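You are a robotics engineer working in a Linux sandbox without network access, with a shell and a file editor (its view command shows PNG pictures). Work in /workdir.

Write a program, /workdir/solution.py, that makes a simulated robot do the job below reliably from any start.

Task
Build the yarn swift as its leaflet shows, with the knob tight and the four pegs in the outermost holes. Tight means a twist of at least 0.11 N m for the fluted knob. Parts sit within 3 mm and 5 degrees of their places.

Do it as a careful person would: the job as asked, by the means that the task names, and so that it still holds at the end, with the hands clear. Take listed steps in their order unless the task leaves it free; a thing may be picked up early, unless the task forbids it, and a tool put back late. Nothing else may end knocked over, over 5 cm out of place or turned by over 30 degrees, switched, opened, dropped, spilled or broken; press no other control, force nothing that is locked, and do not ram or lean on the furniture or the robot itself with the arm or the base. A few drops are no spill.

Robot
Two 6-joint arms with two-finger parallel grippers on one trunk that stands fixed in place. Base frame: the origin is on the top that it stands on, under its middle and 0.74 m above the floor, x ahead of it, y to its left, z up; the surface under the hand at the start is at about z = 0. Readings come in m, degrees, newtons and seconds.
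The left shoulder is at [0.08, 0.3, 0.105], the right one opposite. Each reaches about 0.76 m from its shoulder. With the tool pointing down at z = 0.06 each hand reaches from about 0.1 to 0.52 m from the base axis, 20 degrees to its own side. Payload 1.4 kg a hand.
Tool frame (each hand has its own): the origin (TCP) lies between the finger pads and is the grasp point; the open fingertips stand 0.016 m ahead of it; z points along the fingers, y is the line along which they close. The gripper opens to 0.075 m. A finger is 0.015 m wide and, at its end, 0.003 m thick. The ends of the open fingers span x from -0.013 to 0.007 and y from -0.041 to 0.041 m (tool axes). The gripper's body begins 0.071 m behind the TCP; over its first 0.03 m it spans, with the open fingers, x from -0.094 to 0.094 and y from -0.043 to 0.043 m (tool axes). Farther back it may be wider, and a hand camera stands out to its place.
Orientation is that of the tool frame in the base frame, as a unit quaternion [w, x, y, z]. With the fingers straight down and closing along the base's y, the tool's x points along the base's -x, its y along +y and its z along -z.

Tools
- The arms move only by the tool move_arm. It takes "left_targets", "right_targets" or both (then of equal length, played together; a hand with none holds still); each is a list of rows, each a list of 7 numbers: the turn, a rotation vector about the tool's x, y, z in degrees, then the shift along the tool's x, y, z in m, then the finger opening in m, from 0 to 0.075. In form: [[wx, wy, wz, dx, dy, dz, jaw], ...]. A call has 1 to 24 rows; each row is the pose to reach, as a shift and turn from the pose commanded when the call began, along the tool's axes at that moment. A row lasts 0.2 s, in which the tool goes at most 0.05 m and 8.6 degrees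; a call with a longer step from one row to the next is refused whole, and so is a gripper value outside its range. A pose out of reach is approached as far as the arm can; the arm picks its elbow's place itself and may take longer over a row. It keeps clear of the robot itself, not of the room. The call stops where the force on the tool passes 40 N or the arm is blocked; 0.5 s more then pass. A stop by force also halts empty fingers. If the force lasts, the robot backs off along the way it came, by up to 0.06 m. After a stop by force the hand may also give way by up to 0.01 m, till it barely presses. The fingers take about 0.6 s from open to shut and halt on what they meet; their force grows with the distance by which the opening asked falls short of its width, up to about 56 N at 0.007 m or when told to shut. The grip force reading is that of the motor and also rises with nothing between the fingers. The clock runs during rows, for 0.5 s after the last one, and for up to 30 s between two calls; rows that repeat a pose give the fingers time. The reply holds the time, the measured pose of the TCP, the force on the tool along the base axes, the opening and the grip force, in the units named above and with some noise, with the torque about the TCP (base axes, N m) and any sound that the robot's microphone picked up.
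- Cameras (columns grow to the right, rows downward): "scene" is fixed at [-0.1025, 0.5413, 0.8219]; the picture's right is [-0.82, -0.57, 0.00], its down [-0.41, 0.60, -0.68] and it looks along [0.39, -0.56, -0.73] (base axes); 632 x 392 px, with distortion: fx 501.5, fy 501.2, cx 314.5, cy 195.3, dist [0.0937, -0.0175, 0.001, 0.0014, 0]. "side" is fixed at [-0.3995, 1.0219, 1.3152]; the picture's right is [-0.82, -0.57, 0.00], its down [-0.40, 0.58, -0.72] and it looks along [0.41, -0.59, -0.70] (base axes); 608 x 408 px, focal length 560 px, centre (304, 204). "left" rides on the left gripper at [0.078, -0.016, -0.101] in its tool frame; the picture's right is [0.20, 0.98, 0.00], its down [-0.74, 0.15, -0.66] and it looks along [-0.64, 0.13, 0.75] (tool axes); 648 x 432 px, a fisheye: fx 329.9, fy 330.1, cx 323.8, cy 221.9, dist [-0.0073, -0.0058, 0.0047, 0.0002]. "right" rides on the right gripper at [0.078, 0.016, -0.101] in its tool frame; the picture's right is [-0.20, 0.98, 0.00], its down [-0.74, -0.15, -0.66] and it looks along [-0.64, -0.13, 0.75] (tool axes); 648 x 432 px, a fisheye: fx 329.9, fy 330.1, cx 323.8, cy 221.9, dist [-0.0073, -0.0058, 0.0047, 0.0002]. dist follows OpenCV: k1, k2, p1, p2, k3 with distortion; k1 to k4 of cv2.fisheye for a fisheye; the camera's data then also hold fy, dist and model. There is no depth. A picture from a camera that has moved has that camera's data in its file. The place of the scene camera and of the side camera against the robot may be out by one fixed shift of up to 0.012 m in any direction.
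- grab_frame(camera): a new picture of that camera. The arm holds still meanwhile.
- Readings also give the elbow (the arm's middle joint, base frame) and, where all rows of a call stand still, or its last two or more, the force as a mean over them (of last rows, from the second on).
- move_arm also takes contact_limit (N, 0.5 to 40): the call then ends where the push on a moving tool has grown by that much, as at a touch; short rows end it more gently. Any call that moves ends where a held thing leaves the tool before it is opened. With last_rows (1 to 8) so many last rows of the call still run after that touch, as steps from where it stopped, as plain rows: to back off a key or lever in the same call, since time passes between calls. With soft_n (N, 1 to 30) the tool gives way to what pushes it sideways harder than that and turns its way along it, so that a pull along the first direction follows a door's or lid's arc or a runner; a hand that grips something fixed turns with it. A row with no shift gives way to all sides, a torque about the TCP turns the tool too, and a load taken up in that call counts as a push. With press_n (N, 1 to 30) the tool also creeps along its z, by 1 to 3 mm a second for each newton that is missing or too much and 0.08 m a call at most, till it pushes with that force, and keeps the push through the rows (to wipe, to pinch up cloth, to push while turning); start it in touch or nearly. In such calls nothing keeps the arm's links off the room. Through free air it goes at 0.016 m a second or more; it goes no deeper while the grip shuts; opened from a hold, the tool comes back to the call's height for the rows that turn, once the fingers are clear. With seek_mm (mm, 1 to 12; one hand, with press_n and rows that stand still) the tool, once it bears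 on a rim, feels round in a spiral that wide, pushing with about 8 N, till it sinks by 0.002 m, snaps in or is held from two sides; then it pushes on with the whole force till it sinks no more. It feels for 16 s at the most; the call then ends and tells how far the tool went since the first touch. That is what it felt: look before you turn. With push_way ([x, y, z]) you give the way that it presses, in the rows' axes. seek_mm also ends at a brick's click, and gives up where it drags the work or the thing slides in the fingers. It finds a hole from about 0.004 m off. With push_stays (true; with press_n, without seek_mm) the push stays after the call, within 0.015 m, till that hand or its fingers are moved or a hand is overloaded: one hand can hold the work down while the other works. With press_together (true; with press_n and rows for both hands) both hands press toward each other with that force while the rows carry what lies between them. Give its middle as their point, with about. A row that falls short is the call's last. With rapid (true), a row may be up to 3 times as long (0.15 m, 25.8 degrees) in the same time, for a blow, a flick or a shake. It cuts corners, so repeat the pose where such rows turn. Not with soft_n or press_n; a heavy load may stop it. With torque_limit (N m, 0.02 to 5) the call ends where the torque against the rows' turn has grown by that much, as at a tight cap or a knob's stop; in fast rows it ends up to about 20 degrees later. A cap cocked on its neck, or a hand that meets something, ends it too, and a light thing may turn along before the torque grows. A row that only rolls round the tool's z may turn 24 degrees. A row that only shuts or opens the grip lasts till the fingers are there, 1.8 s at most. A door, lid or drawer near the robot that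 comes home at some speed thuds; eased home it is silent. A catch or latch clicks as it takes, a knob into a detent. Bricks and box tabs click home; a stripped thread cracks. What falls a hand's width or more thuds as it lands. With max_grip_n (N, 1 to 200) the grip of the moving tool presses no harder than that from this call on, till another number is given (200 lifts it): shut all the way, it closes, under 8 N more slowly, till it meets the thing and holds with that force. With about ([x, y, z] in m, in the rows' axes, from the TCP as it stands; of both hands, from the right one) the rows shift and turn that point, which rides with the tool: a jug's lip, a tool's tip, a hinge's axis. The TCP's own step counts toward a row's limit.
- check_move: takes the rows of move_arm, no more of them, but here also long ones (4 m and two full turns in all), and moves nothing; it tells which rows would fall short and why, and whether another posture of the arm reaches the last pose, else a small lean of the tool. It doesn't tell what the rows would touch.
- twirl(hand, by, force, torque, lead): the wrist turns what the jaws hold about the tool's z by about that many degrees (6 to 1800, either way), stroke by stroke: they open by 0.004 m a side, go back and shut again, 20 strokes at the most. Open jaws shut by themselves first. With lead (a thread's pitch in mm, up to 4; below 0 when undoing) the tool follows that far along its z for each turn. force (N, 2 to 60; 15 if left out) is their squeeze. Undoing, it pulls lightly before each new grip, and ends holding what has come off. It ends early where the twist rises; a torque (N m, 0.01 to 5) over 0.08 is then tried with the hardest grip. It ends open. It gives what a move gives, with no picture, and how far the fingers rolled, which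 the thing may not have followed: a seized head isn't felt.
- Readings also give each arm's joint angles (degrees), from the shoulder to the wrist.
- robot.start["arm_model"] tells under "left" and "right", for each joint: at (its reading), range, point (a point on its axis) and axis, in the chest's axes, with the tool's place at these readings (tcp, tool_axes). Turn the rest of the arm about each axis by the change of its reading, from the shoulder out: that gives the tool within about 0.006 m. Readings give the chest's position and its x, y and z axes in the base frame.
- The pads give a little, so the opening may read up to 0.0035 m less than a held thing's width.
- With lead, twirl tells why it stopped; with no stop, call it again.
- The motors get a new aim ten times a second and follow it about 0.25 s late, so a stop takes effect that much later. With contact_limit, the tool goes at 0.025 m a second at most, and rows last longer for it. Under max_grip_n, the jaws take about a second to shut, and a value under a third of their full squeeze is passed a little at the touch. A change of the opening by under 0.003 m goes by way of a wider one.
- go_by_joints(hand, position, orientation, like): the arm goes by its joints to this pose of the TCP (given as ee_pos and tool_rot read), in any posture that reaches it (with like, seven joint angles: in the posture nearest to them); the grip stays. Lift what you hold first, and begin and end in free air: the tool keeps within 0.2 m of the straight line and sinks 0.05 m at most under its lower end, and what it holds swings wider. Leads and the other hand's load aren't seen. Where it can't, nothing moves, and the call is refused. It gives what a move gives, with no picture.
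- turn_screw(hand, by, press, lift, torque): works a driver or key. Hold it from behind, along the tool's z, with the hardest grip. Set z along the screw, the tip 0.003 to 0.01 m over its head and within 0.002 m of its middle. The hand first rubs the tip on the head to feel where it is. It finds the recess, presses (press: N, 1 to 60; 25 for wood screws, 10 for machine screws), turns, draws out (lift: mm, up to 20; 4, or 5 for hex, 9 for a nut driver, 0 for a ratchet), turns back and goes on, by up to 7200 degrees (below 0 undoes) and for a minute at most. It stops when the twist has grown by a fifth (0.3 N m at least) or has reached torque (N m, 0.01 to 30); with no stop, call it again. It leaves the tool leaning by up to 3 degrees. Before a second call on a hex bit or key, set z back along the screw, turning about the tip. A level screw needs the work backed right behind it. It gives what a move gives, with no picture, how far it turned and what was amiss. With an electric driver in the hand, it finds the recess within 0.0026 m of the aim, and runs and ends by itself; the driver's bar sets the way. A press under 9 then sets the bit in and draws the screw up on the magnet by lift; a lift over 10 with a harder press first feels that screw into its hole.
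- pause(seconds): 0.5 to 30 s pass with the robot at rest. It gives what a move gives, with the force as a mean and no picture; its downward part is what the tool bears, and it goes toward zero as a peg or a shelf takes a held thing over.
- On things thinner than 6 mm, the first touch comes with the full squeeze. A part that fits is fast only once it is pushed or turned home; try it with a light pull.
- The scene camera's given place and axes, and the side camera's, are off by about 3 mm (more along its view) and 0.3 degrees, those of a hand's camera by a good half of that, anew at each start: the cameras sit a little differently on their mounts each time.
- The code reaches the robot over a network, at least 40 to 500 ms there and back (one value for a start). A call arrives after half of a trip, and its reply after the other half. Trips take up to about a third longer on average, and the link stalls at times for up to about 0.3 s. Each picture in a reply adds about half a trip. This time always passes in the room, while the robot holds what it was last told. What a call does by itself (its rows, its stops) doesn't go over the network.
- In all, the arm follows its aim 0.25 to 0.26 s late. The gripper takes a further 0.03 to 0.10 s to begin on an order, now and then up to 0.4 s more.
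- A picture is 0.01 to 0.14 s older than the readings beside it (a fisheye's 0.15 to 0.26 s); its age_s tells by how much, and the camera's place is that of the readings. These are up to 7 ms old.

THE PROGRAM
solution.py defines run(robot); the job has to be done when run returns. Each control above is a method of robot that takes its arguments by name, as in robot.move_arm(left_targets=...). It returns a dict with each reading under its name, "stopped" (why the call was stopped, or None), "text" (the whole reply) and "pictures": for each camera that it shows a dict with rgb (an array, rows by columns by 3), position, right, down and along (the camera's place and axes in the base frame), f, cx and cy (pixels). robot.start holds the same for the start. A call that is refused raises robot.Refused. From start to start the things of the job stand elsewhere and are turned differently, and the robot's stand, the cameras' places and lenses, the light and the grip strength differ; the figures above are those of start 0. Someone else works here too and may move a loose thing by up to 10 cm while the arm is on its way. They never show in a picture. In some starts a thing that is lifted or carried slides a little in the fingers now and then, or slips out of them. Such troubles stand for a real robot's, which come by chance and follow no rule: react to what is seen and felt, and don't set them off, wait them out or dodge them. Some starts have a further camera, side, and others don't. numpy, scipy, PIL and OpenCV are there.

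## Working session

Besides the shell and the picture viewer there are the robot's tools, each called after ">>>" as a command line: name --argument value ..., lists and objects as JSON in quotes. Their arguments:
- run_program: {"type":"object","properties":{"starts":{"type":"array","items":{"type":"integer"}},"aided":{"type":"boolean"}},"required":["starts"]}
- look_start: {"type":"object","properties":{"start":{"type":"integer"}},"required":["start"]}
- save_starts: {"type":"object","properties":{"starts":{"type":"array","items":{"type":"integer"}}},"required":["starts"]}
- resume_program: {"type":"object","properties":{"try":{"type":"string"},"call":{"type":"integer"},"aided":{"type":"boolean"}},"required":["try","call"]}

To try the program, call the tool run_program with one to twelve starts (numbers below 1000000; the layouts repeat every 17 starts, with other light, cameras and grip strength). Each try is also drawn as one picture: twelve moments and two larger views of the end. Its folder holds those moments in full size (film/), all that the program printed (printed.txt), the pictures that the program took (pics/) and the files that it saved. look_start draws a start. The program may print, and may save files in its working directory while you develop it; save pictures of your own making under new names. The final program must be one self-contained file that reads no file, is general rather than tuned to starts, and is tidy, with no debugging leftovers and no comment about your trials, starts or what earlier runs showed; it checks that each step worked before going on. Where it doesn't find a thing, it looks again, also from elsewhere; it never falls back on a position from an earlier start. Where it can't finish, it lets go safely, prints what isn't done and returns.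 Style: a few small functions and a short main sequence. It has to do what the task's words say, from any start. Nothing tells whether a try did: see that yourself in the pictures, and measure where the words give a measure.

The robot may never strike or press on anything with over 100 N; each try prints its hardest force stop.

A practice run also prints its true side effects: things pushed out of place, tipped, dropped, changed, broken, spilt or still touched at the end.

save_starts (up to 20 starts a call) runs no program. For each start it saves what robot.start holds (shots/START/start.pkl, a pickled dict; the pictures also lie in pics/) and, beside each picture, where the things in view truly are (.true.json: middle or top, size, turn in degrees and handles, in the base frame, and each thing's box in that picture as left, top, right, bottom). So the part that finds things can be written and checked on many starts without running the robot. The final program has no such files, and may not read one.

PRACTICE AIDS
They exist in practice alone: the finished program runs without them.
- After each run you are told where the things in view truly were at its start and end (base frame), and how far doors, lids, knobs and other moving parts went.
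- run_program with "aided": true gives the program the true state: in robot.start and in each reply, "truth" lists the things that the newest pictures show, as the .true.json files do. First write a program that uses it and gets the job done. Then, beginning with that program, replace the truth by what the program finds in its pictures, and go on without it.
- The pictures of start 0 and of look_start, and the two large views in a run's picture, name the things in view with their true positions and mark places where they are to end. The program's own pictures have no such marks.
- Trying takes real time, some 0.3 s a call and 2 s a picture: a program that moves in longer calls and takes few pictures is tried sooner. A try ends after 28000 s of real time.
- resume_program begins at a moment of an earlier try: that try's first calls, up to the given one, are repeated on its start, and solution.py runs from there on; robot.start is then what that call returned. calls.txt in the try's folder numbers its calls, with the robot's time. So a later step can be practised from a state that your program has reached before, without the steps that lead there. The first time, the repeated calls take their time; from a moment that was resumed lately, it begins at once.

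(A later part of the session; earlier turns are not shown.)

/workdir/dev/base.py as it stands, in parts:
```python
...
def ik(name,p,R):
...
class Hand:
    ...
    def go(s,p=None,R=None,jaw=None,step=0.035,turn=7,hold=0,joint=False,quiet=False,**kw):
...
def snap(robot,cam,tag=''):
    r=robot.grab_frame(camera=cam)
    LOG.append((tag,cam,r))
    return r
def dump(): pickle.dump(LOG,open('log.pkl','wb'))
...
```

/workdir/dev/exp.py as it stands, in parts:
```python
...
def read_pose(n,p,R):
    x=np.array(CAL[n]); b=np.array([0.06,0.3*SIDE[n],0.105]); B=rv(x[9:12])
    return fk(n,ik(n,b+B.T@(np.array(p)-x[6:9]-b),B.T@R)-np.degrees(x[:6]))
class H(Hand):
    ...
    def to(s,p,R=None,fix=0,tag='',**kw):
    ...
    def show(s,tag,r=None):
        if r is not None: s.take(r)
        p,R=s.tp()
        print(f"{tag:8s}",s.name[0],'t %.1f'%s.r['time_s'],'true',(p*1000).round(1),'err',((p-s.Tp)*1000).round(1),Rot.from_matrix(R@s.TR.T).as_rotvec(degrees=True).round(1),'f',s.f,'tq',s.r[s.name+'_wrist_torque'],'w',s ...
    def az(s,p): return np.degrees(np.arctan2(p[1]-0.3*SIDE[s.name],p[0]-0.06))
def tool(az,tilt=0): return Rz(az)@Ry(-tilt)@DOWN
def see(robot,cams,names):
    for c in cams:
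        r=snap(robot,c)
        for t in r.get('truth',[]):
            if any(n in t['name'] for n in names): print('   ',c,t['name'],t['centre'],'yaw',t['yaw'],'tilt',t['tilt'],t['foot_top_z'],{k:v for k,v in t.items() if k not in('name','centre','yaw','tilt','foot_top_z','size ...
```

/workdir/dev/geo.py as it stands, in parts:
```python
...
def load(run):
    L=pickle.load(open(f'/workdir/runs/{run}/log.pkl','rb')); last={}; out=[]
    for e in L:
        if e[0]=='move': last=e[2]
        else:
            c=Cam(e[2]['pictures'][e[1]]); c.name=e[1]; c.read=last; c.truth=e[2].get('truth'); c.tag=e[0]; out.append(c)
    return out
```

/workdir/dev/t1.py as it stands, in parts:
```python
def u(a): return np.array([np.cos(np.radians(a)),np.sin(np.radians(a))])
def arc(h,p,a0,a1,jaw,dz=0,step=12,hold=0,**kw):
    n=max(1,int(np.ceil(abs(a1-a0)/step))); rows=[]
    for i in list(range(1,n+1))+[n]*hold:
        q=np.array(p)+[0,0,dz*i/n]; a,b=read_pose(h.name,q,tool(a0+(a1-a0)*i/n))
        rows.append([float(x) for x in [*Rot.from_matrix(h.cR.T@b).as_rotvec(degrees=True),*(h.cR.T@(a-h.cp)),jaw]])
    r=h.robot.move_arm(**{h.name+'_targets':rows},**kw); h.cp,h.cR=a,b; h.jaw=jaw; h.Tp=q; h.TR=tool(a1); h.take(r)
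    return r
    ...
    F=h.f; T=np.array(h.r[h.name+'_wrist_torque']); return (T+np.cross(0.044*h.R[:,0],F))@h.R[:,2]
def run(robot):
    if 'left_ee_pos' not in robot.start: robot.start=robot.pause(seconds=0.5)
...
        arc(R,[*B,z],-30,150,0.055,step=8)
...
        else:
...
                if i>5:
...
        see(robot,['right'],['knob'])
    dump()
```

>>> resume_program --try "runs/008_start7" --call 93 --aided true

```text
start 7: the program ran to its end; ended at 215 s after 42 calls; force stops 0; side effects: swift knob is still touched; picture: runs/010_start7/film.png
truly, at the start (base frame, m): swift foot middle [0.265, -0.014, 0.045], turned -67.0 degrees; thick spacer middle [0.278, -0.169, 0.011], turned -12.0 degrees; nylon washer middle [0.362, -0.205, 0.004], turned 21.0 degrees; lower swift arm middle [0.408, 0.359, 0.01], turned 4.0 degrees; upper swift arm middle [0.459, -0.185, 0.01], turned -88.0 degrees; swift peg middle [0.255, 0.175, 0.072], turned -93.0 degrees; swift peg middle [0.3, 0.172, 0.072], turned -93.0 degrees; swift peg middle [0.345, 0.17, 0.072], turned -93.0 degrees; swift peg middle [0.39, 0.167, 0.072], turned -93.0 degrees; fluted knob middle [0.346, -0.355, 0.013], turned -147.0 degrees; peg block middle [0.323, 0.171, 0.012], turned -93.0 degrees; tulip bloom middle [0.4, 0.45, 0.02], turned -90.0 degrees; tulip bloom middle [0.3, 0.45, 0.02], turned -90.0 degrees; tulip bloom middle [0.35, 0.525, 0.02], turned -90.0 degrees; tulip bloom middle [0.45, 0.525, 0.02], turned -90.0 degrees; tulip bloom middle [0.25, 0.525, 0.02], turned -90.0 degrees
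truly, at the end (base frame, m): swift foot middle [0.267, -0.013, 0.045], turned -66.0 degrees; thick spacer middle [0.266, -0.013, 0.037], turned 12.0 degrees; nylon washer middle [0.266, -0.013, 0.072], turned 68.0 degrees; lower swift arm middle [0.267, -0.013, 0.058], turned -71.0 degrees; upper swift arm middle [0.267, -0.013, 0.058], turned -161.0 degrees; swift peg middle [0.255, 0.175, 0.072], turned -93.0 degrees; swift peg middle [0.3, 0.172, 0.072], turned -93.0 degrees; swift peg middle [0.345, 0.17, 0.072], turned -93.0 degrees; swift peg middle [0.39, 0.167, 0.072], turned -93.0 degrees; fluted knob middle [0.267, -0.013, 0.093], turned -173.0 degrees; tulip bloom middle [0.3, 0.45, 0.02], turned -90.0 degrees; peg block middle [0.323, 0.171, 0.012], turned -93.0 degrees; tulip bloom middle [0.4, 0.45, 0.02], turned -90.0 degrees; tulip bloom middle [0.35, 0.525, 0.02], turned -90.0 degrees; tulip bloom middle [0.25, 0.525, 0.02], turned -90.0 degrees; tulip bloom middle [0.45, 0.525, 0.02], turned -90.0 degrees
0.06, 0.07] w 0.0554 0.0  []
back     r t 182.2 true [265.9 -14.4  94.6] err [-0.6 -0.9 -6.4] [-0.5  1.  -0.5] f [2.2 6.  2.1] tq [-0.05, 0.0, -0.07] w 0.0554 0.1  []
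shut     r t 183.6 true [267.5 -12.8  94.6] err [ 1.   0.7 -6.4] [-0.1  0.6 -0.1] f [1.3 2.4 0.7] tq [-0.12, 0.05, 0.01] w 0.0343 53.5  []
turn     r t 188.8 true [267.2 -12.6  93.6] err [ 0.7  0.9 -6.8] [0.1 0.6 0.7] f [3.8 3.6 0.7] tq [0.39, -0.04, 0.06] w 0.0343 53.8  []
j6 0.1440832922060666 [-0.1606  0.7701  0.5912 -1.0444  0.4814 -0.8762]
    right swift foot [0.267, -0.013, 0.045] yaw -66.0 tilt 0 [0.0, 0.09] {}
    right upper swift arm [0.267, -0.013, 0.058] yaw -161.0 tilt 0 [0.048, 0.068] {}
    right fluted knob [0.267, -0.013, 0.094] yaw -175.0 tilt 0 [0.081, 0.107] {}
open     r t 190.1 true [265.6 -14.   94.1] err [-0.9 -0.5 -6.3] [-0.2  0.9  0.5] f [-0.9  0.  -0.4] tq [0.04, -0.03, 0.04] w 0.0554 0.0  []
back     r t 195.4 true [266.6 -15.4  93.7] err [ 0.1 -1.9 -6.7] [-0.6  0.9 -0.7] f [-2.4 -4.3 -1.6] tq [0.06, -0.04, -0.07] w 0.0554 0.0  []
shut     r t 196.8 true [267.  -12.7  93.9] err [ 0.5  0.8 -6.5] [ 0.1  0.7 -0.4] f [1.5 1.8 0.6] tq [-0.06, 0.08, -0.02] w 0.0343 53.8  []
turn     r t 202.0 true [267.3 -12.5  92.9] err [ 0.8  1.  -6.9] [0.1 0.7 0.8] f [-0.2 -1.6 -0.2] tq [0.64, -0.37, 0.06] w 0.0343 53.9  []
j6 -0.15757386510376487 [-0.2037  0.8822  0.4835 -0.9874  0.5808 -1.0322]
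    right swift foot [0.267, -0.013, 0.045] yaw -66.0 tilt 0 [0.0, 0.09] {}
    right upper swift arm [0.267, -0.013, 0.058] yaw -161.0 tilt 0 [0.048, 0.068] {}
    right fluted knob [0.267, -0.013, 0.093] yaw 6.0 tilt 0 [0.081, 0.106] {}
open     r t 203.3 true [267.7 -12.5  92.8] err [ 1.2  1.  -7. ] [-0.   0.6  0.5] f [0.1 1.7 1.2] tq [0.07, -0.02, 0.09] w 0.0554 0.1  []
back     r t 208.6 true [266.3 -14.6  93.5] err [-0.2 -1.1 -6.3] [-0.6  1.  -0.5] f [2.3 4.4 0.9] tq [0.0, -0.01, -0.07] w 0.0554 0.0  []
shut     r t 209.9 true [267.5 -12.7  93.2] err [ 1.   0.8 -6.6] [-0.2  0.8 -0.4] f [0.4 2.6 0.3] tq [0.03, -0.07, 0.05] w 0.0345 54.5  []
turn     r t 215.2 true [266.8 -12.5  92.4] err [ 0.3  1.  -6.8] [0.2 0.5 0.6] f [ 1.3 -0.6  0.4] tq [0.52, -0.11, 0.06] w 0.0343 53.4  []
j6 -0.07618199954577153 [-0.138   0.6094  0.8166 -1.2122  0.5404 -0.7134]
    right swift foot [0.267, -0.013, 0.045] yaw -66.0 tilt 0 [0.0, 0.09] {}
    right upper swift arm [0.267, -0.013, 0.058] yaw -161.0 tilt 0 [0.048, 0.068] {}
    right fluted knob [0.267, -0.013, 0.093] yaw -173.0 tilt 0 [0.08, 0.106] {}
```

```bash
cd /workdir; cat runs/010*/printed.txt | cut -c1-200 | head -48
```

```text
hold     r t 107.2 true [267.2 -13.7 105.2] err [ 0.7 -0.2  1.2] [ 0.1 -0.4 -0. ] f [2.2 3.4 5. ] tq [-0.25, -0.07, 0.01] w 0.0347 54.0  []
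turn     r t 110.2 true [267.2 -12.6 104.9] err [0.7 0.9 0.9] [ 0.5  0.  -0.5] f [5.2 7.3 6.8] tq [-0.77, 0.28, 0.06] w 0.0347 54.0  []
open     r t 111.4 true [265.4 -14.8 100.6] err [-1.1 -1.3 -3.4] [-0.1  0.7 -0.2] f [ 0.3 -0.1  1. ] tq [-0.02, 0.03, -0.04] w 0.0546 0.1  []
back     r t 116.6 true [266.1 -14.6  97.1] err [-0.4 -1.1 -6.9] [-0.5  1.1 -0.6] f [-2.6 -4.5 -1.6] tq [-0.02, -0.04, -0.02] w 0.0546 0.0  []
shut     r t 118.0 true [267.5 -13.2  97.7] err [ 1.   0.3 -6.3] [-0.1  0.5 -0.1] f [2.2 1.7 1.7] tq [-0.25, 0.22, 0.02] w 0.034 54.2  []
turn     r t 123.2 true [266.9 -12.4  97. ] err [ 0.4  1.1 -6.4] [0.3 0.9 0.9] f [3.9 2.9 0.5] tq [0.6, -0.41, 0.09] w 0.034 53.5  []
j6 0.06756028675125234 [-0.2733  0.8573  0.4545 -0.9118  0.8367 -1.2142]
    right swift foot [0.267, -0.013, 0.045] yaw -66.0 tilt 0 [0.0, 0.09] {}
    right upper swift arm [0.267, -0.013, 0.058] yaw -161.0 tilt 0 [0.048, 0.068] {}
    right fluted knob [0.267, -0.013, 0.097] yaw 1.0 tilt 0 [0.084, 0.11] {}
open     r t 124.5 true [266.5 -12.2  96.6] err [ 0.   1.3 -6.8] [0.3 0.9 0.5] f [0.6 1.3 0.6] tq [0.04, 0.0, 0.04] w 0.055 0.1  []
back     r t 129.7 true [266.9 -15.1  96.7] err [ 0.4 -1.6 -6.7] [-0.5  0.7 -0.5] f [3.6 5.6 1.4] tq [-0.1, 0.02, -0.05] w 0.055 0.1  []
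shut     r t 131.1 true [267.3 -13.   96.5] err [ 0.8  0.5 -6.9] [-0.1  0.6 -0.4] f [1.4 1.3 0.2] tq [-0.03, 0.1, -0.01] w 0.034 54.1  []
turn     r t 136.3 true [266.9 -12.6  95.7] err [ 0.4  0.9 -7.1] [0.  0.7 0.7] f [-0.4 -0.5 -0.3] tq [0.68, -0.39, 0.04] w 0.034 54.0  []
j6 -0.0997263356437404 [-0.1507  0.8516  0.5647 -0.9431  0.5235 -0.8696]
    right swift foot [0.267, -0.013, 0.045] yaw -66.0 tilt 0 [0.0, 0.09] {}
    right upper swift arm [0.267, -0.013, 0.058] yaw -161.0 tilt 0 [0.048, 0.069] {}
    right fluted knob [0.267, -0.013, 0.097] yaw -178.0 tilt 0 [0.084, 0.11] {}
open     r t 137.6 true [267.  -12.4  95.4] err [ 0.5  1.1 -7.4] [-0.1  0.6  0.3] f [0.7 1.6 0.3] tq [0.07, -0.04, 0.04] w 0.055 0.0  []
back     r t 142.8 true [265.9 -14.8  96.4] err [-0.6 -1.3 -6.4] [-0.5  0.7 -0.6] f [1.  2.3 1.5] tq [-0.02, 0.0, -0.02] w 0.055 0.1  []
shut     r t 144.2 true [267.1 -12.6  95.8] err [ 0.6  0.9 -7. ] [ 0.   0.6 -0. ] f [1.6 2.1 0. ] tq [-0.07, 0.09, 0.02] w 0.0342 54.1  []
turn     r t 149.4 true [266.3 -12.2  95.5] err [-0.2  1.3 -6.7] [0.1 0.7 0.8] f [ 1.8  0.7 -2. ] tq [0.53, -0.15, 0.09] w 0.0342 53.9  []
j6 -0.04889345268317255 [-0.062   0.7475  0.6215 -0.9964  0.5814 -0.8904]
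    right swift foot [0.267, -0.013, 0.045] yaw -66.0 tilt 0 [0.0, 0.09] {}
    right upper swift arm [0.267, -0.013, 0.058] yaw -161.0 tilt 0 [0.048, 0.068] {}
    right fluted knob [0.267, -0.013, 0.096] yaw 3.0 tilt 0 [0.083, 0.109] {}
open     r t 150.8 true [266.7 -13.1  95.2] err [ 0.2  0.4 -7. ] [-0.2  0.6 -0. ] f [ 0.6  0.5 -0.7] tq [0.05, -0.02, 0.01] w 0.0552 0.0  []
back     r t 155.9 true [266.2 -14.1  95.6] err [-0.3 -0.6 -6.6] [-0.4  0.9 -0.4] f [ 0.3  1.6 -0.3] tq [-0.01, 0.0, -0.06] w 0.0552 0.0  []
shut     r t 157.3 true [266.9 -12.8  95.3] err [ 0.4  0.7 -6.9] [-0.2  0.7 -0.4] f [0.9 0.4 0.3] tq [-0.03, 0.03, -0.01] w 0.0343 54.4  []
turn     r t 162.6 true [267.  -12.7  94.7] err [ 0.5  0.8 -6.9] [0.2 0.4 0.6] f [2.8 3.  0.2] tq [0.47, -0.18, 0.07] w 0.0342 53.6  []
j6 0.08538775941456501 [-0.1432  0.5302  0.9473 -1.3205  0.4411 -0.7176]
    right swift foot [0.267, -0.013, 0.045] yaw -66.0 tilt 0 [0.0, 0.09] {}
    right upper swift arm [0.267, -0.013, 0.058] yaw -161.0 tilt 0 [0.048, 0.068] {}
    right fluted knob [0.267, -0.013, 0.095] yaw -176.0 tilt 0 [0.082, 0.108] {}
open     r t 163.9 true [265.9 -14.   95. ] err [-0.6 -0.5 -6.6] [-0.3  0.9  0.4] f [-0.2 -0.4 -0.5] tq [-0.01, -0.02, 0.03] w 0.0552 0.0  []
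back     r t 169.1 true [265.6 -14.5  95.4] err [-0.9 -1.  -6.2] [-0.4  0.7 -0.6] f [2.3 3.7 0.7] tq [-0.03, 0.05, -0.03] w 0.0552 0.1  []
shut     r t 170.5 true [266.7 -12.7  95.2] err [ 0.2  0.8 -6.4] [-0.1  0.5 -0. ] f [0.  0.  0.4] tq [0.01, 0.04, 0.01] w 0.0343 54.1  []
turn     r t 175.7 true [266.9 -12.7  94.1] err [ 0.4  0.8 -6.9] [-0.1  0.6  0.6] f [-1.2 -1.6  0.2] tq [0.6, -0.33, 0.03] w 0.0343 53.3  []
j6 -0.1429303065898508 [-0.0895  0.8675  0.4701 -0.8272  0.3695 -0.6705]
    right swift foot [0.267, -0.013, 0.045] yaw -66.0 tilt 0 [0.0, 0.09] {}
    right upper swift arm [0.267, -0.013, 0.058] yaw -161.0 tilt 0 [0.048, 0.068] {}
    right fluted knob [0.267, -0.013, 0.095] yaw 5.0 tilt 0 [0.082, 0.107] {}
open     r t 177.0 true [266.7 -13.5  94.1] err [ 0.2  0.  -6.9] [0.1 0.6 0.3] f [2.  1.2 0.6] tq [0.02, -0.06, 0.07] w 0.0554 0.0  []
back     r t 182.2 true [265.9 -14.4  94.6] err [-0.6 -0.9 -6.4] [-0.5  1.  -0.5] f [2.2 6.  2.1] tq [-0.05, 0.0, -0.07] w 0.0554 0.1  []
shut     r t 183.6 true [267.5 -12.8  94.6] err [ 1.   0.7 -6.4] [-0.1  0.6 -0.1] f [1.3 2.4 0.7] tq [-0.12, 0.05, 0.01] w 0.0343 53.5  []
turn     r t 188.8 true [267.2 -12.6  93.6] err [ 0.7  0.9 -6.8] [0.1 0.6 0.7] f [3.8 3.6 0.7] tq [0.39, -0.04, 0.06] w 0.0343 53.8  []
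j6 0.1440832922060666 [-0.1606  0.7701  0.5912 -1.0444  0.4814 -0.8762]
    right swift foot [0.267, -0.013, 0.045] yaw -66.0 tilt 0 [0.0, 0.09] {}
```

```bash
cd /workdir/dev; tail -3 ../runs/010_start7/calls.txt; python3 - <<'EOF'
s=open('t1.py').read()
s=s[:s.index('def run')]+'''def run(robot):
    if 'left_ee_pos' not in robot.start: robot.start=robot.pause(seconds=0.5)
    L,R=H(robot,'left'),H(robot,'right'); R.jaw=0.055
    R.go(hold=2,quiet=True); R.cp,R.cR=R.p.copy(),R.R.copy()
    B=np.array([0.2668,-0.0133]); z=0.099
    R.to([*B,z],tool(-30),tag='hold')
    for i in range(9):
        R.to([*B,z],jaw=0.055,hold=1,quiet=True) if 0 else R.go(jaw=0.055,hold=1,quiet=True)
        arc(R,[*B,z],-30,150,0.055,step=8)
        R.go(jaw=0.0,hold=2,quiet=True)
        if i<5: arc(R,[*B,z],150,-30,0,dz=-0.0006,step=8); R.show('turn'); z-=0.0006
        else:
            for a in range(150,-30,-30):
                arc(R,[*B,z],a,a-30,0,step=6,hold=2); R.show('turn%d'%a); print('     lag',(ik('right',R.p,R.R)-ik('right',R.cp,R.cR)).round(1))
                if i>5:
                    r=snap(robot,'right'); T={t['name']:t for t in r['truth']}
                    print('     ',[(n[:6],T[n]['yaw'],T[n]['foot_top_z'][0]) for n in ('swift foot','upper swift arm','nylon washer','fluted knob') if n in T])
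                    if abs(T['swift foot']['yaw']+66)>12 or abs(T['upper swift arm']['yaw']+161)>20: dump(); return
        see(robot,['right'],['knob'])
    dump()
'''
open('t1.py','w').write(s)
EOF
cat base.py cal7.txt exp.py t1.py > ../solution.py
```

```text
133 209.9 s move_arm
134 215.2 s move_arm
135 215.2 s grab_frame
```

>>> resume_program --try "runs/010_start7" --call 134 --aided true

```text
start 7: the program ran to its end; ended at 314 s after 42 calls; force stops 0; side effects: swift knob is still touched; picture: runs/011_start7/film.png
truly, at the start (base frame, m): swift foot middle [0.265, -0.014, 0.045], turned -67.0 degrees; thick spacer middle [0.278, -0.169, 0.011], turned -12.0 degrees; nylon washer middle [0.362, -0.205, 0.004], turned 21.0 degrees; lower swift arm middle [0.408, 0.359, 0.01], turned 4.0 degrees; upper swift arm middle [0.459, -0.185, 0.01], turned -88.0 degrees; swift peg middle [0.255, 0.175, 0.072], turned -93.0 degrees; swift peg middle [0.3, 0.172, 0.072], turned -93.0 degrees; swift peg middle [0.345, 0.17, 0.072], turned -93.0 degrees; swift peg middle [0.39, 0.167, 0.072], turned -93.0 degrees; fluted knob middle [0.346, -0.355, 0.013], turned -147.0 degrees; peg block middle [0.323, 0.171, 0.012], turned -93.0 degrees; tulip bloom middle [0.4, 0.45, 0.02], turned -90.0 degrees; tulip bloom middle [0.3, 0.45, 0.02], turned -90.0 degrees; tulip bloom middle [0.35, 0.525, 0.02], turned -90.0 degrees; tulip bloom middle [0.45, 0.525, 0.02], turned -90.0 degrees; tulip bloom middle [0.25, 0.525, 0.02], turned -90.0 degrees
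truly, at the end (base frame, m): swift foot middle [0.254, -0.005, 0.045], turned -82.0 degrees; thick spacer middle [0.253, -0.005, 0.037], turned 74.0 degrees; nylon washer middle [0.253, -0.005, 0.072], turned 55.0 degrees; lower swift arm middle [0.253, -0.005, 0.058], turned -85.0 degrees; upper swift arm middle [0.253, -0.005, 0.058], turned -176.0 degrees; swift peg middle [0.265, 0.18, 0.072], turned -99.0 degrees; swift peg middle [0.303, 0.172, 0.072], turned -94.0 degrees; swift peg middle [0.348, 0.17, 0.072], turned -93.0 degrees; swift peg middle [0.393, 0.167, 0.072], turned -94.0 degrees; fluted knob middle [0.254, -0.005, 0.09], turned -112.0 degrees; tulip bloom middle [0.3, 0.45, 0.02], turned -90.0 degrees; tulip bloom middle [0.4, 0.45, 0.02], turned -90.0 degrees; peg block middle [0.326, 0.171, 0.012], turned -94.0 degrees; tulip bloom middle [0.35, 0.525, 0.02], turned -90.0 degrees; tulip bloom middle [0.25, 0.525, 0.02], turned -90.0 degrees; tulip bloom middle [0.45, 0.525, 0.02], turned -90.0 degrees
3  98.7] err [0.1 1.  0.3] [-0.  -0.  -0.2] f [2.8 3.8 1.9] tq [-0.24, 0.03, 0.09] w 0.0347 53.6  []
    right fluted knob [0.267, -0.013, 0.092] yaw 7.0 tilt 0 [0.079, 0.105] {}
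turn     r t 243.6 true [267.1 -12.9  98.2] err [0.3 0.4 0.4] [-0.3 -0.1 -0.1] f [2.5 4.3 1.3] tq [-0.4, 0.15, 0.07] w 0.0347 54.0  []
    right fluted knob [0.267, -0.013, 0.091] yaw -172.0 tilt 0 [0.079, 0.104] {}
turn     r t 256.7 true [267.4 -12.6  98. ] err [0.6 0.7 0.8] [ 0.1 -0.   0.1] f [5.7 7.9 3. ] tq [-0.64, 0.08, 0.11] w 0.0347 53.9  []
    right fluted knob [0.267, -0.013, 0.091] yaw 8.0 tilt 0 [0.078, 0.104] {}
turn     r t 270.0 true [266.1 -14.2  97. ] err [-0.7 -0.9  0.4] [-0.2 -0.7  4. ] f [4.8 6.9 1.1] tq [-0.11, 0.03, 0.8] w 0.0345 53.4  []
    right fluted knob [0.265, -0.014, 0.09] yaw -143.0 tilt 0 [0.078, 0.103] {}
turn     r t 283.1 true [271.5 -13.3  96.8] err [ 4.7 -0.   0.8] [ 0.1 -1.8  4.1] f [1.4 0.7 1.7] tq [0.33, -0.52, 0.51] w 0.034 52.6  []
    right fluted knob [0.27, -0.012, 0.09] yaw 83.0 tilt 0 [0.078, 0.103] {}
turn150  r t 293.1 true [267.4 -10.4  96.5] err [0.6 2.9 0.5] [ 0.1 -0.3  4.7] f [-0.1 -0.2  0.2] tq [-0.08, 0.03, 0.69] w 0.0343 53.8  []
     lag [ 0.5 -0.3  0.3 -0.2 -0.2 -4.2]
turn120  r t 295.1 true [268.  -11.5  96.6] err [1.2 1.8 0.6] [-0.1 -0.4  4.7] f [-0.4 -0.2  1. ] tq [0.03, 0.14, 0.62] w 0.0343 54.0  []
     lag [ 0.6 -0.1  0.  -0.1 -0.4 -4.1]
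turn90   r t 297.1 true [267.7 -13.5  96.6] err [ 0.9 -0.2  0.6] [-0.2 -0.4  4.7] f [ 0.3 -0.3  0.1] tq [0.17, 0.16, 0.67] w 0.0343 53.6  []
     lag [ 0.6 -0.1 -0.   0.1 -0.4 -4.1]
turn60   r t 299.1 true [266.9 -15.5  96.6] err [ 0.1 -2.2  0.6] [-0.1 -0.3  4.9] f [4.1 5.7 2.9] tq [-0.19, 0.04, 0.69] w 0.0343 54.7  []
     lag [ 0.4 -0.2  0.1 -0.  -0.3 -4.4]
turn30   r t 301.1 true [264.4 -15.1  96.4] err [-2.4 -1.8  0.4] [-0.3  0.1  4.2] f [ 1.5  3.3 -0.4] tq [-0.3, 0.07, 0.72] w 0.0343 53.9  []
     lag [ 0.5  0.1 -0.3  0.4 -0.1 -3.7]
turn0    r t 303.1 true [261.1 -13.2  96.3] err [-5.7  0.1  0.3] [-0.2  0.5  3.3] f [-0.4  2.3  0.2] tq [0.04, -0.13, 0.42] w 0.0343 53.9  []
     lag [ 0.7  0.2 -0.2  0.5  0.3 -2.6]
    right fluted knob [0.259, -0.012, 0.09] yaw -92.0 tilt 0 [0.078, 0.103] {}
turn150  r t 313.4 true [260.8 -13.   96.1] err [-6.   0.3  0.1] [-0.7  1.2  4.4] f [-1.8 -0.1  0.5] tq [0.07, -0.05, 0.72] w 0.0345 53.6  []
     lag [ 0.8 -0.1  0.2  1.2  0.6 -3.6]
      [('swift ', -82.0, 0.0), ('upper ', -176.0, 0.048), ('nylon ', 55.0, 0.068), ('fluted', -112.0, 0.078)]
```

```bash
cd /workdir; cat runs/011*/printed.txt | cut -c1-200 | head -70
```

```text
hold     r t 217.5 true [265.5 -16.   99.3] err [-1.3 -2.7  0.3] [-0.4  0.4 -0.2] f [-4.7 -4.5 -2.3] tq [0.02, -0.09, 0.07] w 0.0554 0.0  []
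turn     r t 230.4 true [266.9 -12.3  98.7] err [0.1 1.  0.3] [-0.  -0.  -0.2] f [2.8 3.8 1.9] tq [-0.24, 0.03, 0.09] w 0.0347 53.6  []
    right fluted knob [0.267, -0.013, 0.092] yaw 7.0 tilt 0 [0.079, 0.105] {}
turn     r t 243.6 true [267.1 -12.9  98.2] err [0.3 0.4 0.4] [-0.3 -0.1 -0.1] f [2.5 4.3 1.3] tq [-0.4, 0.15, 0.07] w 0.0347 54.0  []
    right fluted knob [0.267, -0.013, 0.091] yaw -172.0 tilt 0 [0.079, 0.104] {}
turn     r t 256.7 true [267.4 -12.6  98. ] err [0.6 0.7 0.8] [ 0.1 -0.   0.1] f [5.7 7.9 3. ] tq [-0.64, 0.08, 0.11] w 0.0347 53.9  []
    right fluted knob [0.267, -0.013, 0.091] yaw 8.0 tilt 0 [0.078, 0.104] {}
turn     r t 270.0 true [266.1 -14.2  97. ] err [-0.7 -0.9  0.4] [-0.2 -0.7  4. ] f [4.8 6.9 1.1] tq [-0.11, 0.03, 0.8] w 0.0345 53.4  []
    right fluted knob [0.265, -0.014, 0.09] yaw -143.0 tilt 0 [0.078, 0.103] {}
turn     r t 283.1 true [271.5 -13.3  96.8] err [ 4.7 -0.   0.8] [ 0.1 -1.8  4.1] f [1.4 0.7 1.7] tq [0.33, -0.52, 0.51] w 0.034 52.6  []
    right fluted knob [0.27, -0.012, 0.09] yaw 83.0 tilt 0 [0.078, 0.103] {}
turn150  r t 293.1 true [267.4 -10.4  96.5] err [0.6 2.9 0.5] [ 0.1 -0.3  4.7] f [-0.1 -0.2  0.2] tq [-0.08, 0.03, 0.69] w 0.0343 53.8  []
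     lag [ 0.5 -0.3  0.3 -0.2 -0.2 -4.2]
turn120  r t 295.1 true [268.  -11.5  96.6] err [1.2 1.8 0.6] [-0.1 -0.4  4.7] f [-0.4 -0.2  1. ] tq [0.03, 0.14, 0.62] w 0.0343 54.0  []
     lag [ 0.6 -0.1  0.  -0.1 -0.4 -4.1]
turn90   r t 297.1 true [267.7 -13.5  96.6] err [ 0.9 -0.2  0.6] [-0.2 -0.4  4.7] f [ 0.3 -0.3  0.1] tq [0.17, 0.16, 0.67] w 0.0343 53.6  []
     lag [ 0.6 -0.1 -0.   0.1 -0.4 -4.1]
turn60   r t 299.1 true [266.9 -15.5  96.6] err [ 0.1 -2.2  0.6] [-0.1 -0.3  4.9] f [4.1 5.7 2.9] tq [-0.19, 0.04, 0.69] w 0.0343 54.7  []
     lag [ 0.4 -0.2  0.1 -0.  -0.3 -4.4]
turn30   r t 301.1 true [264.4 -15.1  96.4] err [-2.4 -1.8  0.4] [-0.3  0.1  4.2] f [ 1.5  3.3 -0.4] tq [-0.3, 0.07, 0.72] w 0.0343 53.9  []
     lag [ 0.5  0.1 -0.3  0.4 -0.1 -3.7]
turn0    r t 303.1 true [261.1 -13.2  96.3] err [-5.7  0.1  0.3] [-0.2  0.5  3.3] f [-0.4  2.3  0.2] tq [0.04, -0.13, 0.42] w 0.0343 53.9  []
     lag [ 0.7  0.2 -0.2  0.5  0.3 -2.6]
    right fluted knob [0.259, -0.012, 0.09] yaw -92.0 tilt 0 [0.078, 0.103] {}
turn150  r t 313.4 true [260.8 -13.   96.1] err [-6.   0.3  0.1] [-0.7  1.2  4.4] f [-1.8 -0.1  0.5] tq [0.07, -0.05, 0.72] w 0.0345 53.6  []
     lag [ 0.8 -0.1  0.2  1.2  0.6 -3.6]
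      [('swift ', -82.0, 0.0), ('upper ', -176.0, 0.048), ('nylon ', 55.0, 0.068), ('fluted', -112.0, 0.078)]
```

```bash
cd /workdir/dev; grep -n "" ../runs/011_start7/calls.txt | sed -n 148,160p; python3 - <<'EOF'
s=open('t1.py').read()
s=s[:s.index('def run')]+'''def run(robot):
    if 'left_ee_pos' not in robot.start: robot.start=robot.pause(seconds=0.5)
    L,R=H(robot,'left'),H(robot,'right'); R.jaw=0.0
    B=np.array([0.2668,-0.0133]); z=0.0972
    R.cp,R.cR=read_pose('right',[*B,z],tool(150))
    for a in range(150,-30,-10):
        arc(R,[*B,z],a,a-10,0,step=5,hold=0); 
        r=snap(robot,'right'); T={t['name']:t for t in r['truth']}
        print(a-10,'lag',(ik('right',R.p,R.R)-ik('right',R.cp,R.cR)).round(1)[5],'tq',R.r['right_wrist_torque'][2],R.f,[(n[:6],T[n]['yaw'],T[n]['foot_top_z'][0]) for n in ('swift foot','thick spacer','upper swift arm','nylon washer','fluted knob') if n in T])
        if abs(T['upper swift arm']['yaw']+161)>6: break
    R.go(jaw=0.055,hold=2)
    see(robot,['right'],['knob','foot','upper'])
    dump()
'''
open('t1.py','w').write(s)
EOF
cat base.py cal7.txt exp.py t1.py > ../solution.py
```

```text
148:148 250.1 s move_arm
149:149 251.5 s move_arm
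150:150 256.7 s move_arm
151:151 256.8 s grab_frame
152:152 258.1 s move_arm
153:153 263.3 s move_arm
154:154 264.7 s move_arm
155:155 270.0 s move_arm
156:156 270.1 s grab_frame
157:157 271.3 s move_arm
158:158 276.5 s move_arm
159:159 277.9 s move_arm
160:160 283.1 s move_arm
```

>>> resume_program --try "runs/011_start7" --call 154 --aided true

```text
start 7: the program ran to its end; ended at 280 s after 26 calls; force stops 0; side effects: none; picture: runs/012_start7/film.png
truly, at the start (base frame, m): swift foot middle [0.265, -0.014, 0.045], turned -67.0 degrees; thick spacer middle [0.278, -0.169, 0.011], turned -12.0 degrees; nylon washer middle [0.362, -0.205, 0.004], turned 21.0 degrees; lower swift arm middle [0.408, 0.359, 0.01], turned 4.0 degrees; upper swift arm middle [0.459, -0.185, 0.01], turned -88.0 degrees; swift peg middle [0.255, 0.175, 0.072], turned -93.0 degrees; swift peg middle [0.3, 0.172, 0.072], turned -93.0 degrees; swift peg middle [0.345, 0.17, 0.072], turned -93.0 degrees; swift peg middle [0.39, 0.167, 0.072], turned -93.0 degrees; fluted knob middle [0.346, -0.355, 0.013], turned -147.0 degrees; peg block middle [0.323, 0.171, 0.012], turned -93.0 degrees; tulip bloom middle [0.4, 0.45, 0.02], turned -90.0 degrees; tulip bloom middle [0.3, 0.45, 0.02], turned -90.0 degrees; tulip bloom middle [0.35, 0.525, 0.02], turned -90.0 degrees; tulip bloom middle [0.45, 0.525, 0.02], turned -90.0 degrees; tulip bloom middle [0.25, 0.525, 0.02], turned -90.0 degrees
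truly, at the end (base frame, m): swift foot middle [0.268, -0.014, 0.045], turned -76.0 degrees; nylon washer middle [0.268, -0.014, 0.072], turned 61.0 degrees; lower swift arm middle [0.268, -0.014, 0.058], turned -78.0 degrees; upper swift arm middle [0.268, -0.014, 0.058], turned -169.0 degrees; swift peg middle [0.255, 0.175, 0.072], turned -93.0 degrees; swift peg middle [0.3, 0.172, 0.072], turned -93.0 degrees; swift peg middle [0.345, 0.17, 0.072], turned -93.0 degrees; swift peg middle [0.39, 0.167, 0.072], turned -93.0 degrees; fluted knob middle [0.268, -0.014, 0.09], turned -106.0 degrees; tulip bloom middle [0.3, 0.45, 0.02], turned -90.0 degrees; tulip bloom middle [0.4, 0.45, 0.02], turned -90.0 degrees; peg block middle [0.323, 0.171, 0.012], turned -93.0 degrees; tulip bloom middle [0.35, 0.525, 0.02], turned -90.0 degrees; tulip bloom middle [0.25, 0.525, 0.02], turned -90.0 degrees; tulip bloom middle [0.45, 0.525, 0.02], turned -90.0 degrees; leaflet middle [0.626, -0.104, 0.133], turned -92.0 degrees
140 lag -0.6 tq 0.06 [-0.2 -3.3  0.6] [('swift ', -66.0, 0.0), ('thick ', 12.0, 0.026), ('upper ', -161.0, 0.048), ('nylon ', 68.0, 0.068), ('fluted', -1.0, 0.078)]
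130 lag -0.6 tq 0.03 [-1.9 -3.5 -0.3] [('swift ', -66.0, 0.0), ('thick ', 12.0, 0.026), ('upper ', -161.0, 0.048), ('nylon ', 68.0, 0.068), ('fluted', -11.0, 0.078)]
120 lag -0.0 tq 0.05 [-3.4 -7.2 -1.1] [('swift ', -66.0, 0.0), ('upper ', -161.0, 0.048), ('nylon ', 68.0, 0.068), ('fluted', -21.0, 0.078)]
110 lag -0.4 tq 0.06 [ 1.   0.4 -1. ] [('swift ', -66.0, 0.0), ('thick ', 12.0, 0.026), ('upper ', -161.0, 0.048), ('nylon ', 68.0, 0.068), ('fluted', -31.0, 0.078)]
100 lag -0.2 tq 0.09 [-2.9 -5.2  0.2] [('swift ', -66.0, 0.0), ('thick ', 12.0, 0.026), ('upper ', -161.0, 0.048), ('nylon ', 68.0, 0.068), ('fluted', -41.0, 0.078)]
90 lag -0.0 tq 0.09 [-3.9 -8.1 -0.4] [('swift ', -66.0, 0.0), ('thick ', 12.0, 0.026), ('upper ', -161.0, 0.048), ('nylon ', 68.0, 0.068), ('fluted', -51.0, 0.078)]
80 lag -0.3 tq 0.06 [3.9 5.3 2.1] [('swift ', -66.0, 0.0), ('thick ', 12.0, 0.026), ('upper ', -161.0, 0.048), ('nylon ', 68.0, 0.068), ('fluted', -61.0, 0.078)]
70 lag -0.4 tq 0.1 [-2.1 -1.8  0.2] [('swift ', -66.0, 0.0), ('thick ', 12.0, 0.026), ('upper ', -161.0, 0.048), ('nylon ', 68.0, 0.068), ('fluted', -71.0, 0.078)]
60 lag -0.4 tq 0.14 [-3.  -3.6 -0.9] [('swift ', -66.0, 0.0), ('thick ', 12.0, 0.026), ('upper ', -161.0, 0.048), ('nylon ', 68.0, 0.068), ('fluted', -80.0, 0.078)]
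50 lag -0.9 tq 0.18 [-2.3 -2.2  0.7] [('swift ', -66.0, 0.0), ('thick ', 12.0, 0.026), ('upper ', -161.0, 0.048), ('nylon ', 68.0, 0.068), ('fluted', -90.0, 0.078)]
40 lag -3.2 tq 0.61 [1.5 2.5 0.1] [('swift ', -67.0, 0.0), ('thick ', 11.0, 0.026), ('upper ', -162.0, 0.048), ('nylon ', 67.0, 0.068), ('fluted', -97.0, 0.078)]
30 lag -4.0 tq 0.58 [6.1 4.  4.7] [('swift ', -76.0, 0.0), ('thick ', 3.0, 0.026), ('upper ', -169.0, 0.048), ('nylon ', 61.0, 0.068), ('fluted', -106.0, 0.078)]
right t 280.1 cmd [ 0.2663 -0.0131  0.1022] err [-0.  -1.3 -0.2] dq [ 0.02 -0.01  0.07  0.15 -0.22 -0.4 ] f [-2.3 -2.  -2. ] w 0.0548 q [51.1 27.3 75.9 76.7  1.7 18.2] None []
    right swift foot [0.268, -0.014, 0.045] yaw -76.0 tilt 0 [0.0, 0.09] {}
    right upper swift arm [0.268, -0.014, 0.058] yaw -169.0 tilt 0 [0.048, 0.068] {}
    right fluted knob [0.268, -0.014, 0.09] yaw -106.0 tilt 0 [0.078, 0.103] {}
```

```bash
cd /workdir; cat runs/012*/printed.txt | cut -c1-220 | head -70
```

```text
140 lag -0.6 tq 0.06 [-0.2 -3.3  0.6] [('swift ', -66.0, 0.0), ('thick ', 12.0, 0.026), ('upper ', -161.0, 0.048), ('nylon ', 68.0, 0.068), ('fluted', -1.0, 0.078)]
130 lag -0.6 tq 0.03 [-1.9 -3.5 -0.3] [('swift ', -66.0, 0.0), ('thick ', 12.0, 0.026), ('upper ', -161.0, 0.048), ('nylon ', 68.0, 0.068), ('fluted', -11.0, 0.078)]
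120 lag -0.0 tq 0.05 [-3.4 -7.2 -1.1] [('swift ', -66.0, 0.0), ('upper ', -161.0, 0.048), ('nylon ', 68.0, 0.068), ('fluted', -21.0, 0.078)]
110 lag -0.4 tq 0.06 [ 1.   0.4 -1. ] [('swift ', -66.0, 0.0), ('thick ', 12.0, 0.026), ('upper ', -161.0, 0.048), ('nylon ', 68.0, 0.068), ('fluted', -31.0, 0.078)]
100 lag -0.2 tq 0.09 [-2.9 -5.2  0.2] [('swift ', -66.0, 0.0), ('thick ', 12.0, 0.026), ('upper ', -161.0, 0.048), ('nylon ', 68.0, 0.068), ('fluted', -41.0, 0.078)]
90 lag -0.0 tq 0.09 [-3.9 -8.1 -0.4] [('swift ', -66.0, 0.0), ('thick ', 12.0, 0.026), ('upper ', -161.0, 0.048), ('nylon ', 68.0, 0.068), ('fluted', -51.0, 0.078)]
80 lag -0.3 tq 0.06 [3.9 5.3 2.1] [('swift ', -66.0, 0.0), ('thick ', 12.0, 0.026), ('upper ', -161.0, 0.048), ('nylon ', 68.0, 0.068), ('fluted', -61.0, 0.078)]
70 lag -0.4 tq 0.1 [-2.1 -1.8  0.2] [('swift ', -66.0, 0.0), ('thick ', 12.0, 0.026), ('upper ', -161.0, 0.048), ('nylon ', 68.0, 0.068), ('fluted', -71.0, 0.078)]
60 lag -0.4 tq 0.14 [-3.  -3.6 -0.9] [('swift ', -66.0, 0.0), ('thick ', 12.0, 0.026), ('upper ', -161.0, 0.048), ('nylon ', 68.0, 0.068), ('fluted', -80.0, 0.078)]
50 lag -0.9 tq 0.18 [-2.3 -2.2  0.7] [('swift ', -66.0, 0.0), ('thick ', 12.0, 0.026), ('upper ', -161.0, 0.048), ('nylon ', 68.0, 0.068), ('fluted', -90.0, 0.078)]
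40 lag -3.2 tq 0.61 [1.5 2.5 0.1] [('swift ', -67.0, 0.0), ('thick ', 11.0, 0.026), ('upper ', -162.0, 0.048), ('nylon ', 67.0, 0.068), ('fluted', -97.0, 0.078)]
30 lag -4.0 tq 0.58 [6.1 4.  4.7] [('swift ', -76.0, 0.0), ('thick ', 3.0, 0.026), ('upper ', -169.0, 0.048), ('nylon ', 61.0, 0.068), ('fluted', -106.0, 0.078)]
right t 280.1 cmd [ 0.2663 -0.0131  0.1022] err [-0.  -1.3 -0.2] dq [ 0.02 -0.01  0.07  0.15 -0.22 -0.4 ] f [-2.3 -2.  -2. ] w 0.0548 q [51.1 27.3 75.9 76.7  1.7 18.2] None []
    right swift foot [0.268, -0.014, 0.045] yaw -76.0 tilt 0 [0.0, 0.09] {}
    right upper swift arm [0.268, -0.014, 0.058] yaw -169.0 tilt 0 [0.048, 0.068] {}
    right fluted knob [0.268, -0.014, 0.09] yaw -106.0 tilt 0 [0.078, 0.103] {}
```

```bash
cd /workdir/dev; tail -3 ../runs/012_start7/calls.txt; python3 - <<'EOF'
import pickle
for run in ('011','009'):
    L=pickle.load(open(f'/workdir/runs/{run}_start7/log.pkl','rb'))
    print({k for e in L for k in e[2]})
s=open('t1.py').read()
s=s[:s.index('def run')]+'''def run(robot):
    if 'left_ee_pos' not in robot.start: robot.start=robot.pause(seconds=0.5)
    L,R=H(robot,'left'),H(robot,'right'); R.jaw=0.055
    B=np.array([0.268,-0.014])
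    R.to([*B,0.135],tool(30),tag='up')
    R.to([0.25,-0.4,0.15],tool(-28),joint=True,tag='park')
    S=np.array([0.3903,0.167]); az=L.az(S)
    L.to([*S,0.19],tool(az,22),jaw=0.045,joint=True,tag='above')
    L.to([*S,0.155],fix=2,tag='near')
    L.to([*S,0.124],fix=1,tag='down')
    see(robot,['left'],[])
    L.to([*S,0.124],jaw=0.0,hold=3,tag='grip')
    L.to([*S,0.16],step=0.008,tag='lift')
    L.to([*S,0.2],tag='lift')
    see(robot,['left'],['peg'])
    L.to([*S,0.22],tool(az,22),tag='lift')
    L.to([0.42,0.09,0.205],tool(L.az([0.42,0.09]),22),tag='via')
    P=B+0.2*u(-78.4); P=B+0.2*u(11.3)
    dump()
'''
open('t1.py','w').write(s)
EOF
cat base.py cal7.txt exp.py t1.py > ../solution.py
```

```text
178 278.5 s grab_frame
179 280.1 s move_arm
180 280.2 s grab_frame
{'chest position', 'left_elbow', 'stopped', 'right_ee_pos', 'right_grip_force', 'taken', 'left_gripper_width', 'left_mean force', 'truth', 'left_tool_rot', 'text', 'left_wrist_torque', 'head pan, tilt', 'left_ee_pos', "right joints allow a turn about the tool's z of", 'left_joint angles', 'right_gripper_width', 'right_mean force', 'left_grip_force', 'right_wrist_force', 'right_joint angles', 'right_elbow', 'right_wrist_torque', 'left_wrist_force', 'right_tool_rot', 'chest axes', 'pictures', 'time_s'}
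{'truth', 'stopped', 'text', 'pictures', 'taken'}
```

```bash
cd /workdir/dev; python3 - <<'EOF'
s=open('t1.py').read()
s=s[:s.index('def run')]+'''def run(robot):
    if 'left_ee_pos' not in robot.start: robot.start=robot.pause(seconds=0.5)
    L,R=H(robot,'left'),H(robot,'right'); R.jaw=0.055
    B=np.array([0.268,-0.014])
    R.to([*B,0.135],tool(30),tag='up')
    R.to([0.25,-0.4,0.15],tool(-28),joint=True,tag='park')
    S=np.array([0.3903,0.167]); az=L.az(S)
    L.to([*S,0.19],tool(az,30),jaw=0.045,joint=True,tag='above')
    L.to([*S,0.155],fix=2,tag='near')
    L.to([*S,0.124],fix=1,tag='down')
    see(robot,['left'],[])
    L.to([*S,0.124],jaw=0.0,hold=3,tag='grip')
    L.to([*S,0.16],step=0.008,tag='lift')
    L.to([*S,0.2],tag='lift')
    see(robot,['left'],['peg'])
    P=B+0.2*u(11.5)
    L.to([*P,0.192],tool(L.az(P),30),joint=True,fix=3,tag='over')
    see(robot,['left'],['peg','upper'])
    for z in (0.183,0.176,0.169,0.162):
        L.to([*P,z],step=0.004,tag='in')
        r=snap(robot,'left')
        print([(t['name'][:9],t['centre'],t['tilt'],t['foot_top_z']) for t in r['truth'] if t['name'] in('swift peg','upper swift arm') and t['centre'][1]<0.1])
    dump()
'''
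open('t1.py','w').write(s)
EOF
cat base.py cal7.txt exp.py t1.py > ../solution.py
```

```text
(no output)
```

>>> resume_program --try "runs/012_start7" --call 179 --aided true

```text
start 7: the program ran to its end; ended at 300 s after 21 calls; force stops 0; side effects: swift peg4 is still touched; picture: runs/013_start7/film.png
truly, at the start (base frame, m): swift foot middle [0.265, -0.014, 0.045], turned -67.0 degrees; thick spacer middle [0.278, -0.169, 0.011], turned -12.0 degrees; nylon washer middle [0.362, -0.205, 0.004], turned 21.0 degrees; lower swift arm middle [0.408, 0.359, 0.01], turned 4.0 degrees; upper swift arm middle [0.459, -0.185, 0.01], turned -88.0 degrees; swift peg middle [0.255, 0.175, 0.072], turned -93.0 degrees; swift peg middle [0.3, 0.172, 0.072], turned -93.0 degrees; swift peg middle [0.345, 0.17, 0.072], turned -93.0 degrees; swift peg middle [0.39, 0.167, 0.072], turned -93.0 degrees; fluted knob middle [0.346, -0.355, 0.013], turned -147.0 degrees; peg block middle [0.323, 0.171, 0.012], turned -93.0 degrees; tulip bloom middle [0.4, 0.45, 0.02], turned -90.0 degrees; tulip bloom middle [0.3, 0.45, 0.02], turned -90.0 degrees; tulip bloom middle [0.35, 0.525, 0.02], turned -90.0 degrees; tulip bloom middle [0.45, 0.525, 0.02], turned -90.0 degrees; tulip bloom middle [0.25, 0.525, 0.02], turned -90.0 degrees
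truly, at the end (base frame, m): swift foot middle [0.268, -0.014, 0.045], turned -76.0 degrees; nylon washer middle [0.268, -0.014, 0.073], turned 60.0 degrees; lower swift arm middle [0.268, -0.014, 0.058], turned -79.0 degrees; upper swift arm middle [0.268, -0.014, 0.059], turned -170.0 degrees; swift peg middle [0.26, 0.175, 0.072], turned -94.0 degrees; swift peg middle [0.3, 0.172, 0.072], turned -93.0 degrees; swift peg middle [0.345, 0.17, 0.072], turned -93.0 degrees; swift peg middle [0.463, 0.026, 0.118], turned -105.0 degrees; fluted knob middle [0.268, -0.014, 0.091], turned -106.0 degrees; leaflet middle [0.626, -0.104, 0.133], turned -92.0 degrees; peg block middle [0.323, 0.171, 0.012], turned -93.0 degrees
.2] [ 0.1 -0.1  0.3] f [ 1.7 -0.6  1.6] tq [0.02, 0.05, 0.02] w 0.0445 0.2  []
grip     l t 290.0 true [390.4 166.7 125.2] err [ 0.1 -0.3  1.2] [-0.  -0.1  0.2] f [ 0.  -0.1  1. ] tq [0.01, 0.03, 0.0] w 0.0192 54.1  []
lift     l t 291.6 true [390.4 167.8 159.9] err [ 0.1  0.8 -0.1] [-0.1 -0.1  0.2] f [-3.6  1.4 -4.1] tq [0.0, -0.06, 0.05] w 0.0192 54.0  []
lift     l t 292.6 true [390.5 167.8 199.6] err [ 0.2  0.8 -0.4] [ 0.1 -0.1  0.2] f [-1.8  1.5 -3. ] tq [0.0, -0.07, 0.02] w 0.0192 54.1  []
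    left swift peg [0.255, 0.175, 0.072] yaw -93.0 tilt 0 [0.009, 0.134] {}
    left swift peg [0.3, 0.172, 0.072] yaw -93.0 tilt 0 [0.009, 0.134] {}
    left swift peg [0.345, 0.17, 0.072] yaw -93.0 tilt 0 [0.009, 0.134] {}
    left swift peg [0.39, 0.168, 0.147] yaw -93.0 tilt 0 [0.084, 0.209] {}
    left peg block [0.323, 0.171, 0.012] yaw -93.0 tilt 0 [0.0, 0.024] {}
over     l t 295.3 true [463.7  26.  188.8] err [-0.3  0.2 -3.2] [0.2 0.2 0.3] f [ 6.4 -4.4  3.1] tq [0.05, 0.07, -0.02] w 0.0192 54.4  []
    left upper swift arm [0.268, -0.014, 0.058] yaw -169.0 tilt 0 [0.048, 0.068] {}
    left swift peg [0.255, 0.175, 0.072] yaw -93.0 tilt 0 [0.009, 0.134] {}
    left swift peg [0.3, 0.172, 0.072] yaw -93.0 tilt 0 [0.009, 0.134] {}
    left swift peg [0.345, 0.17, 0.072] yaw -93.0 tilt 0 [0.009, 0.134] {}
    left swift peg [0.463, 0.028, 0.133] yaw -105.0 tilt 1 [0.07, 0.195] {}
    left peg block [0.323, 0.171, 0.012] yaw -93.0 tilt 0 [0.0, 0.024] {}
in       l t 296.6 true [464.2  25.  180.5] err [ 0.2 -0.8 -2.5] [0.2 0.1 0.3] f [ 5.6 -4.2  4.8] tq [0.07, 0.07, -0.07] w 0.0192 54.2  []
[('upper swi', [0.268, -0.014, 0.059], 2, [0.041, 0.076]), ('swift peg', [0.464, 0.027, 0.125], 1, [0.062, 0.187])]
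in       l t 297.8 true [464.   25.9 175.7] err [-0.   0.  -0.3] [ 0.1 -0.2  0.2] f [ 2.1 -2.   2.1] tq [0.0, 0.08, -0.04] w 0.0192 54.0  []
[('upper swi', [0.268, -0.014, 0.059], 3, [0.036, 0.082]), ('swift peg', [0.464, 0.027, 0.12], 0, [0.058, 0.183])]
in       l t 298.9 true [463.   26.1 174.1] err [-1.   0.2  5.1] [-0.3 -0.4  0.3] f [ 1.8 -1.6  3.9] tq [0.03, 0.16, -0.01] w 0.0192 54.5  []
[('upper swi', [0.268, -0.014, 0.059], 4, [0.035, 0.084]), ('swift peg', [0.463, 0.027, 0.119], 0, [0.056, 0.181])]
in       l t 300.0 true [462.6  25.5 172.3] err [-1.4 -0.4 10.3] [-0.8 -1.   0.3] f [-1.5  2.   2.4] tq [0.14, 0.17, -0.01] w 0.0192 53.9  []
[('upper swi', [0.268, -0.014, 0.059], 4, [0.034, 0.085]), ('swift peg', [0.463, 0.026, 0.118], 1, [0.055, 0.181])]
```

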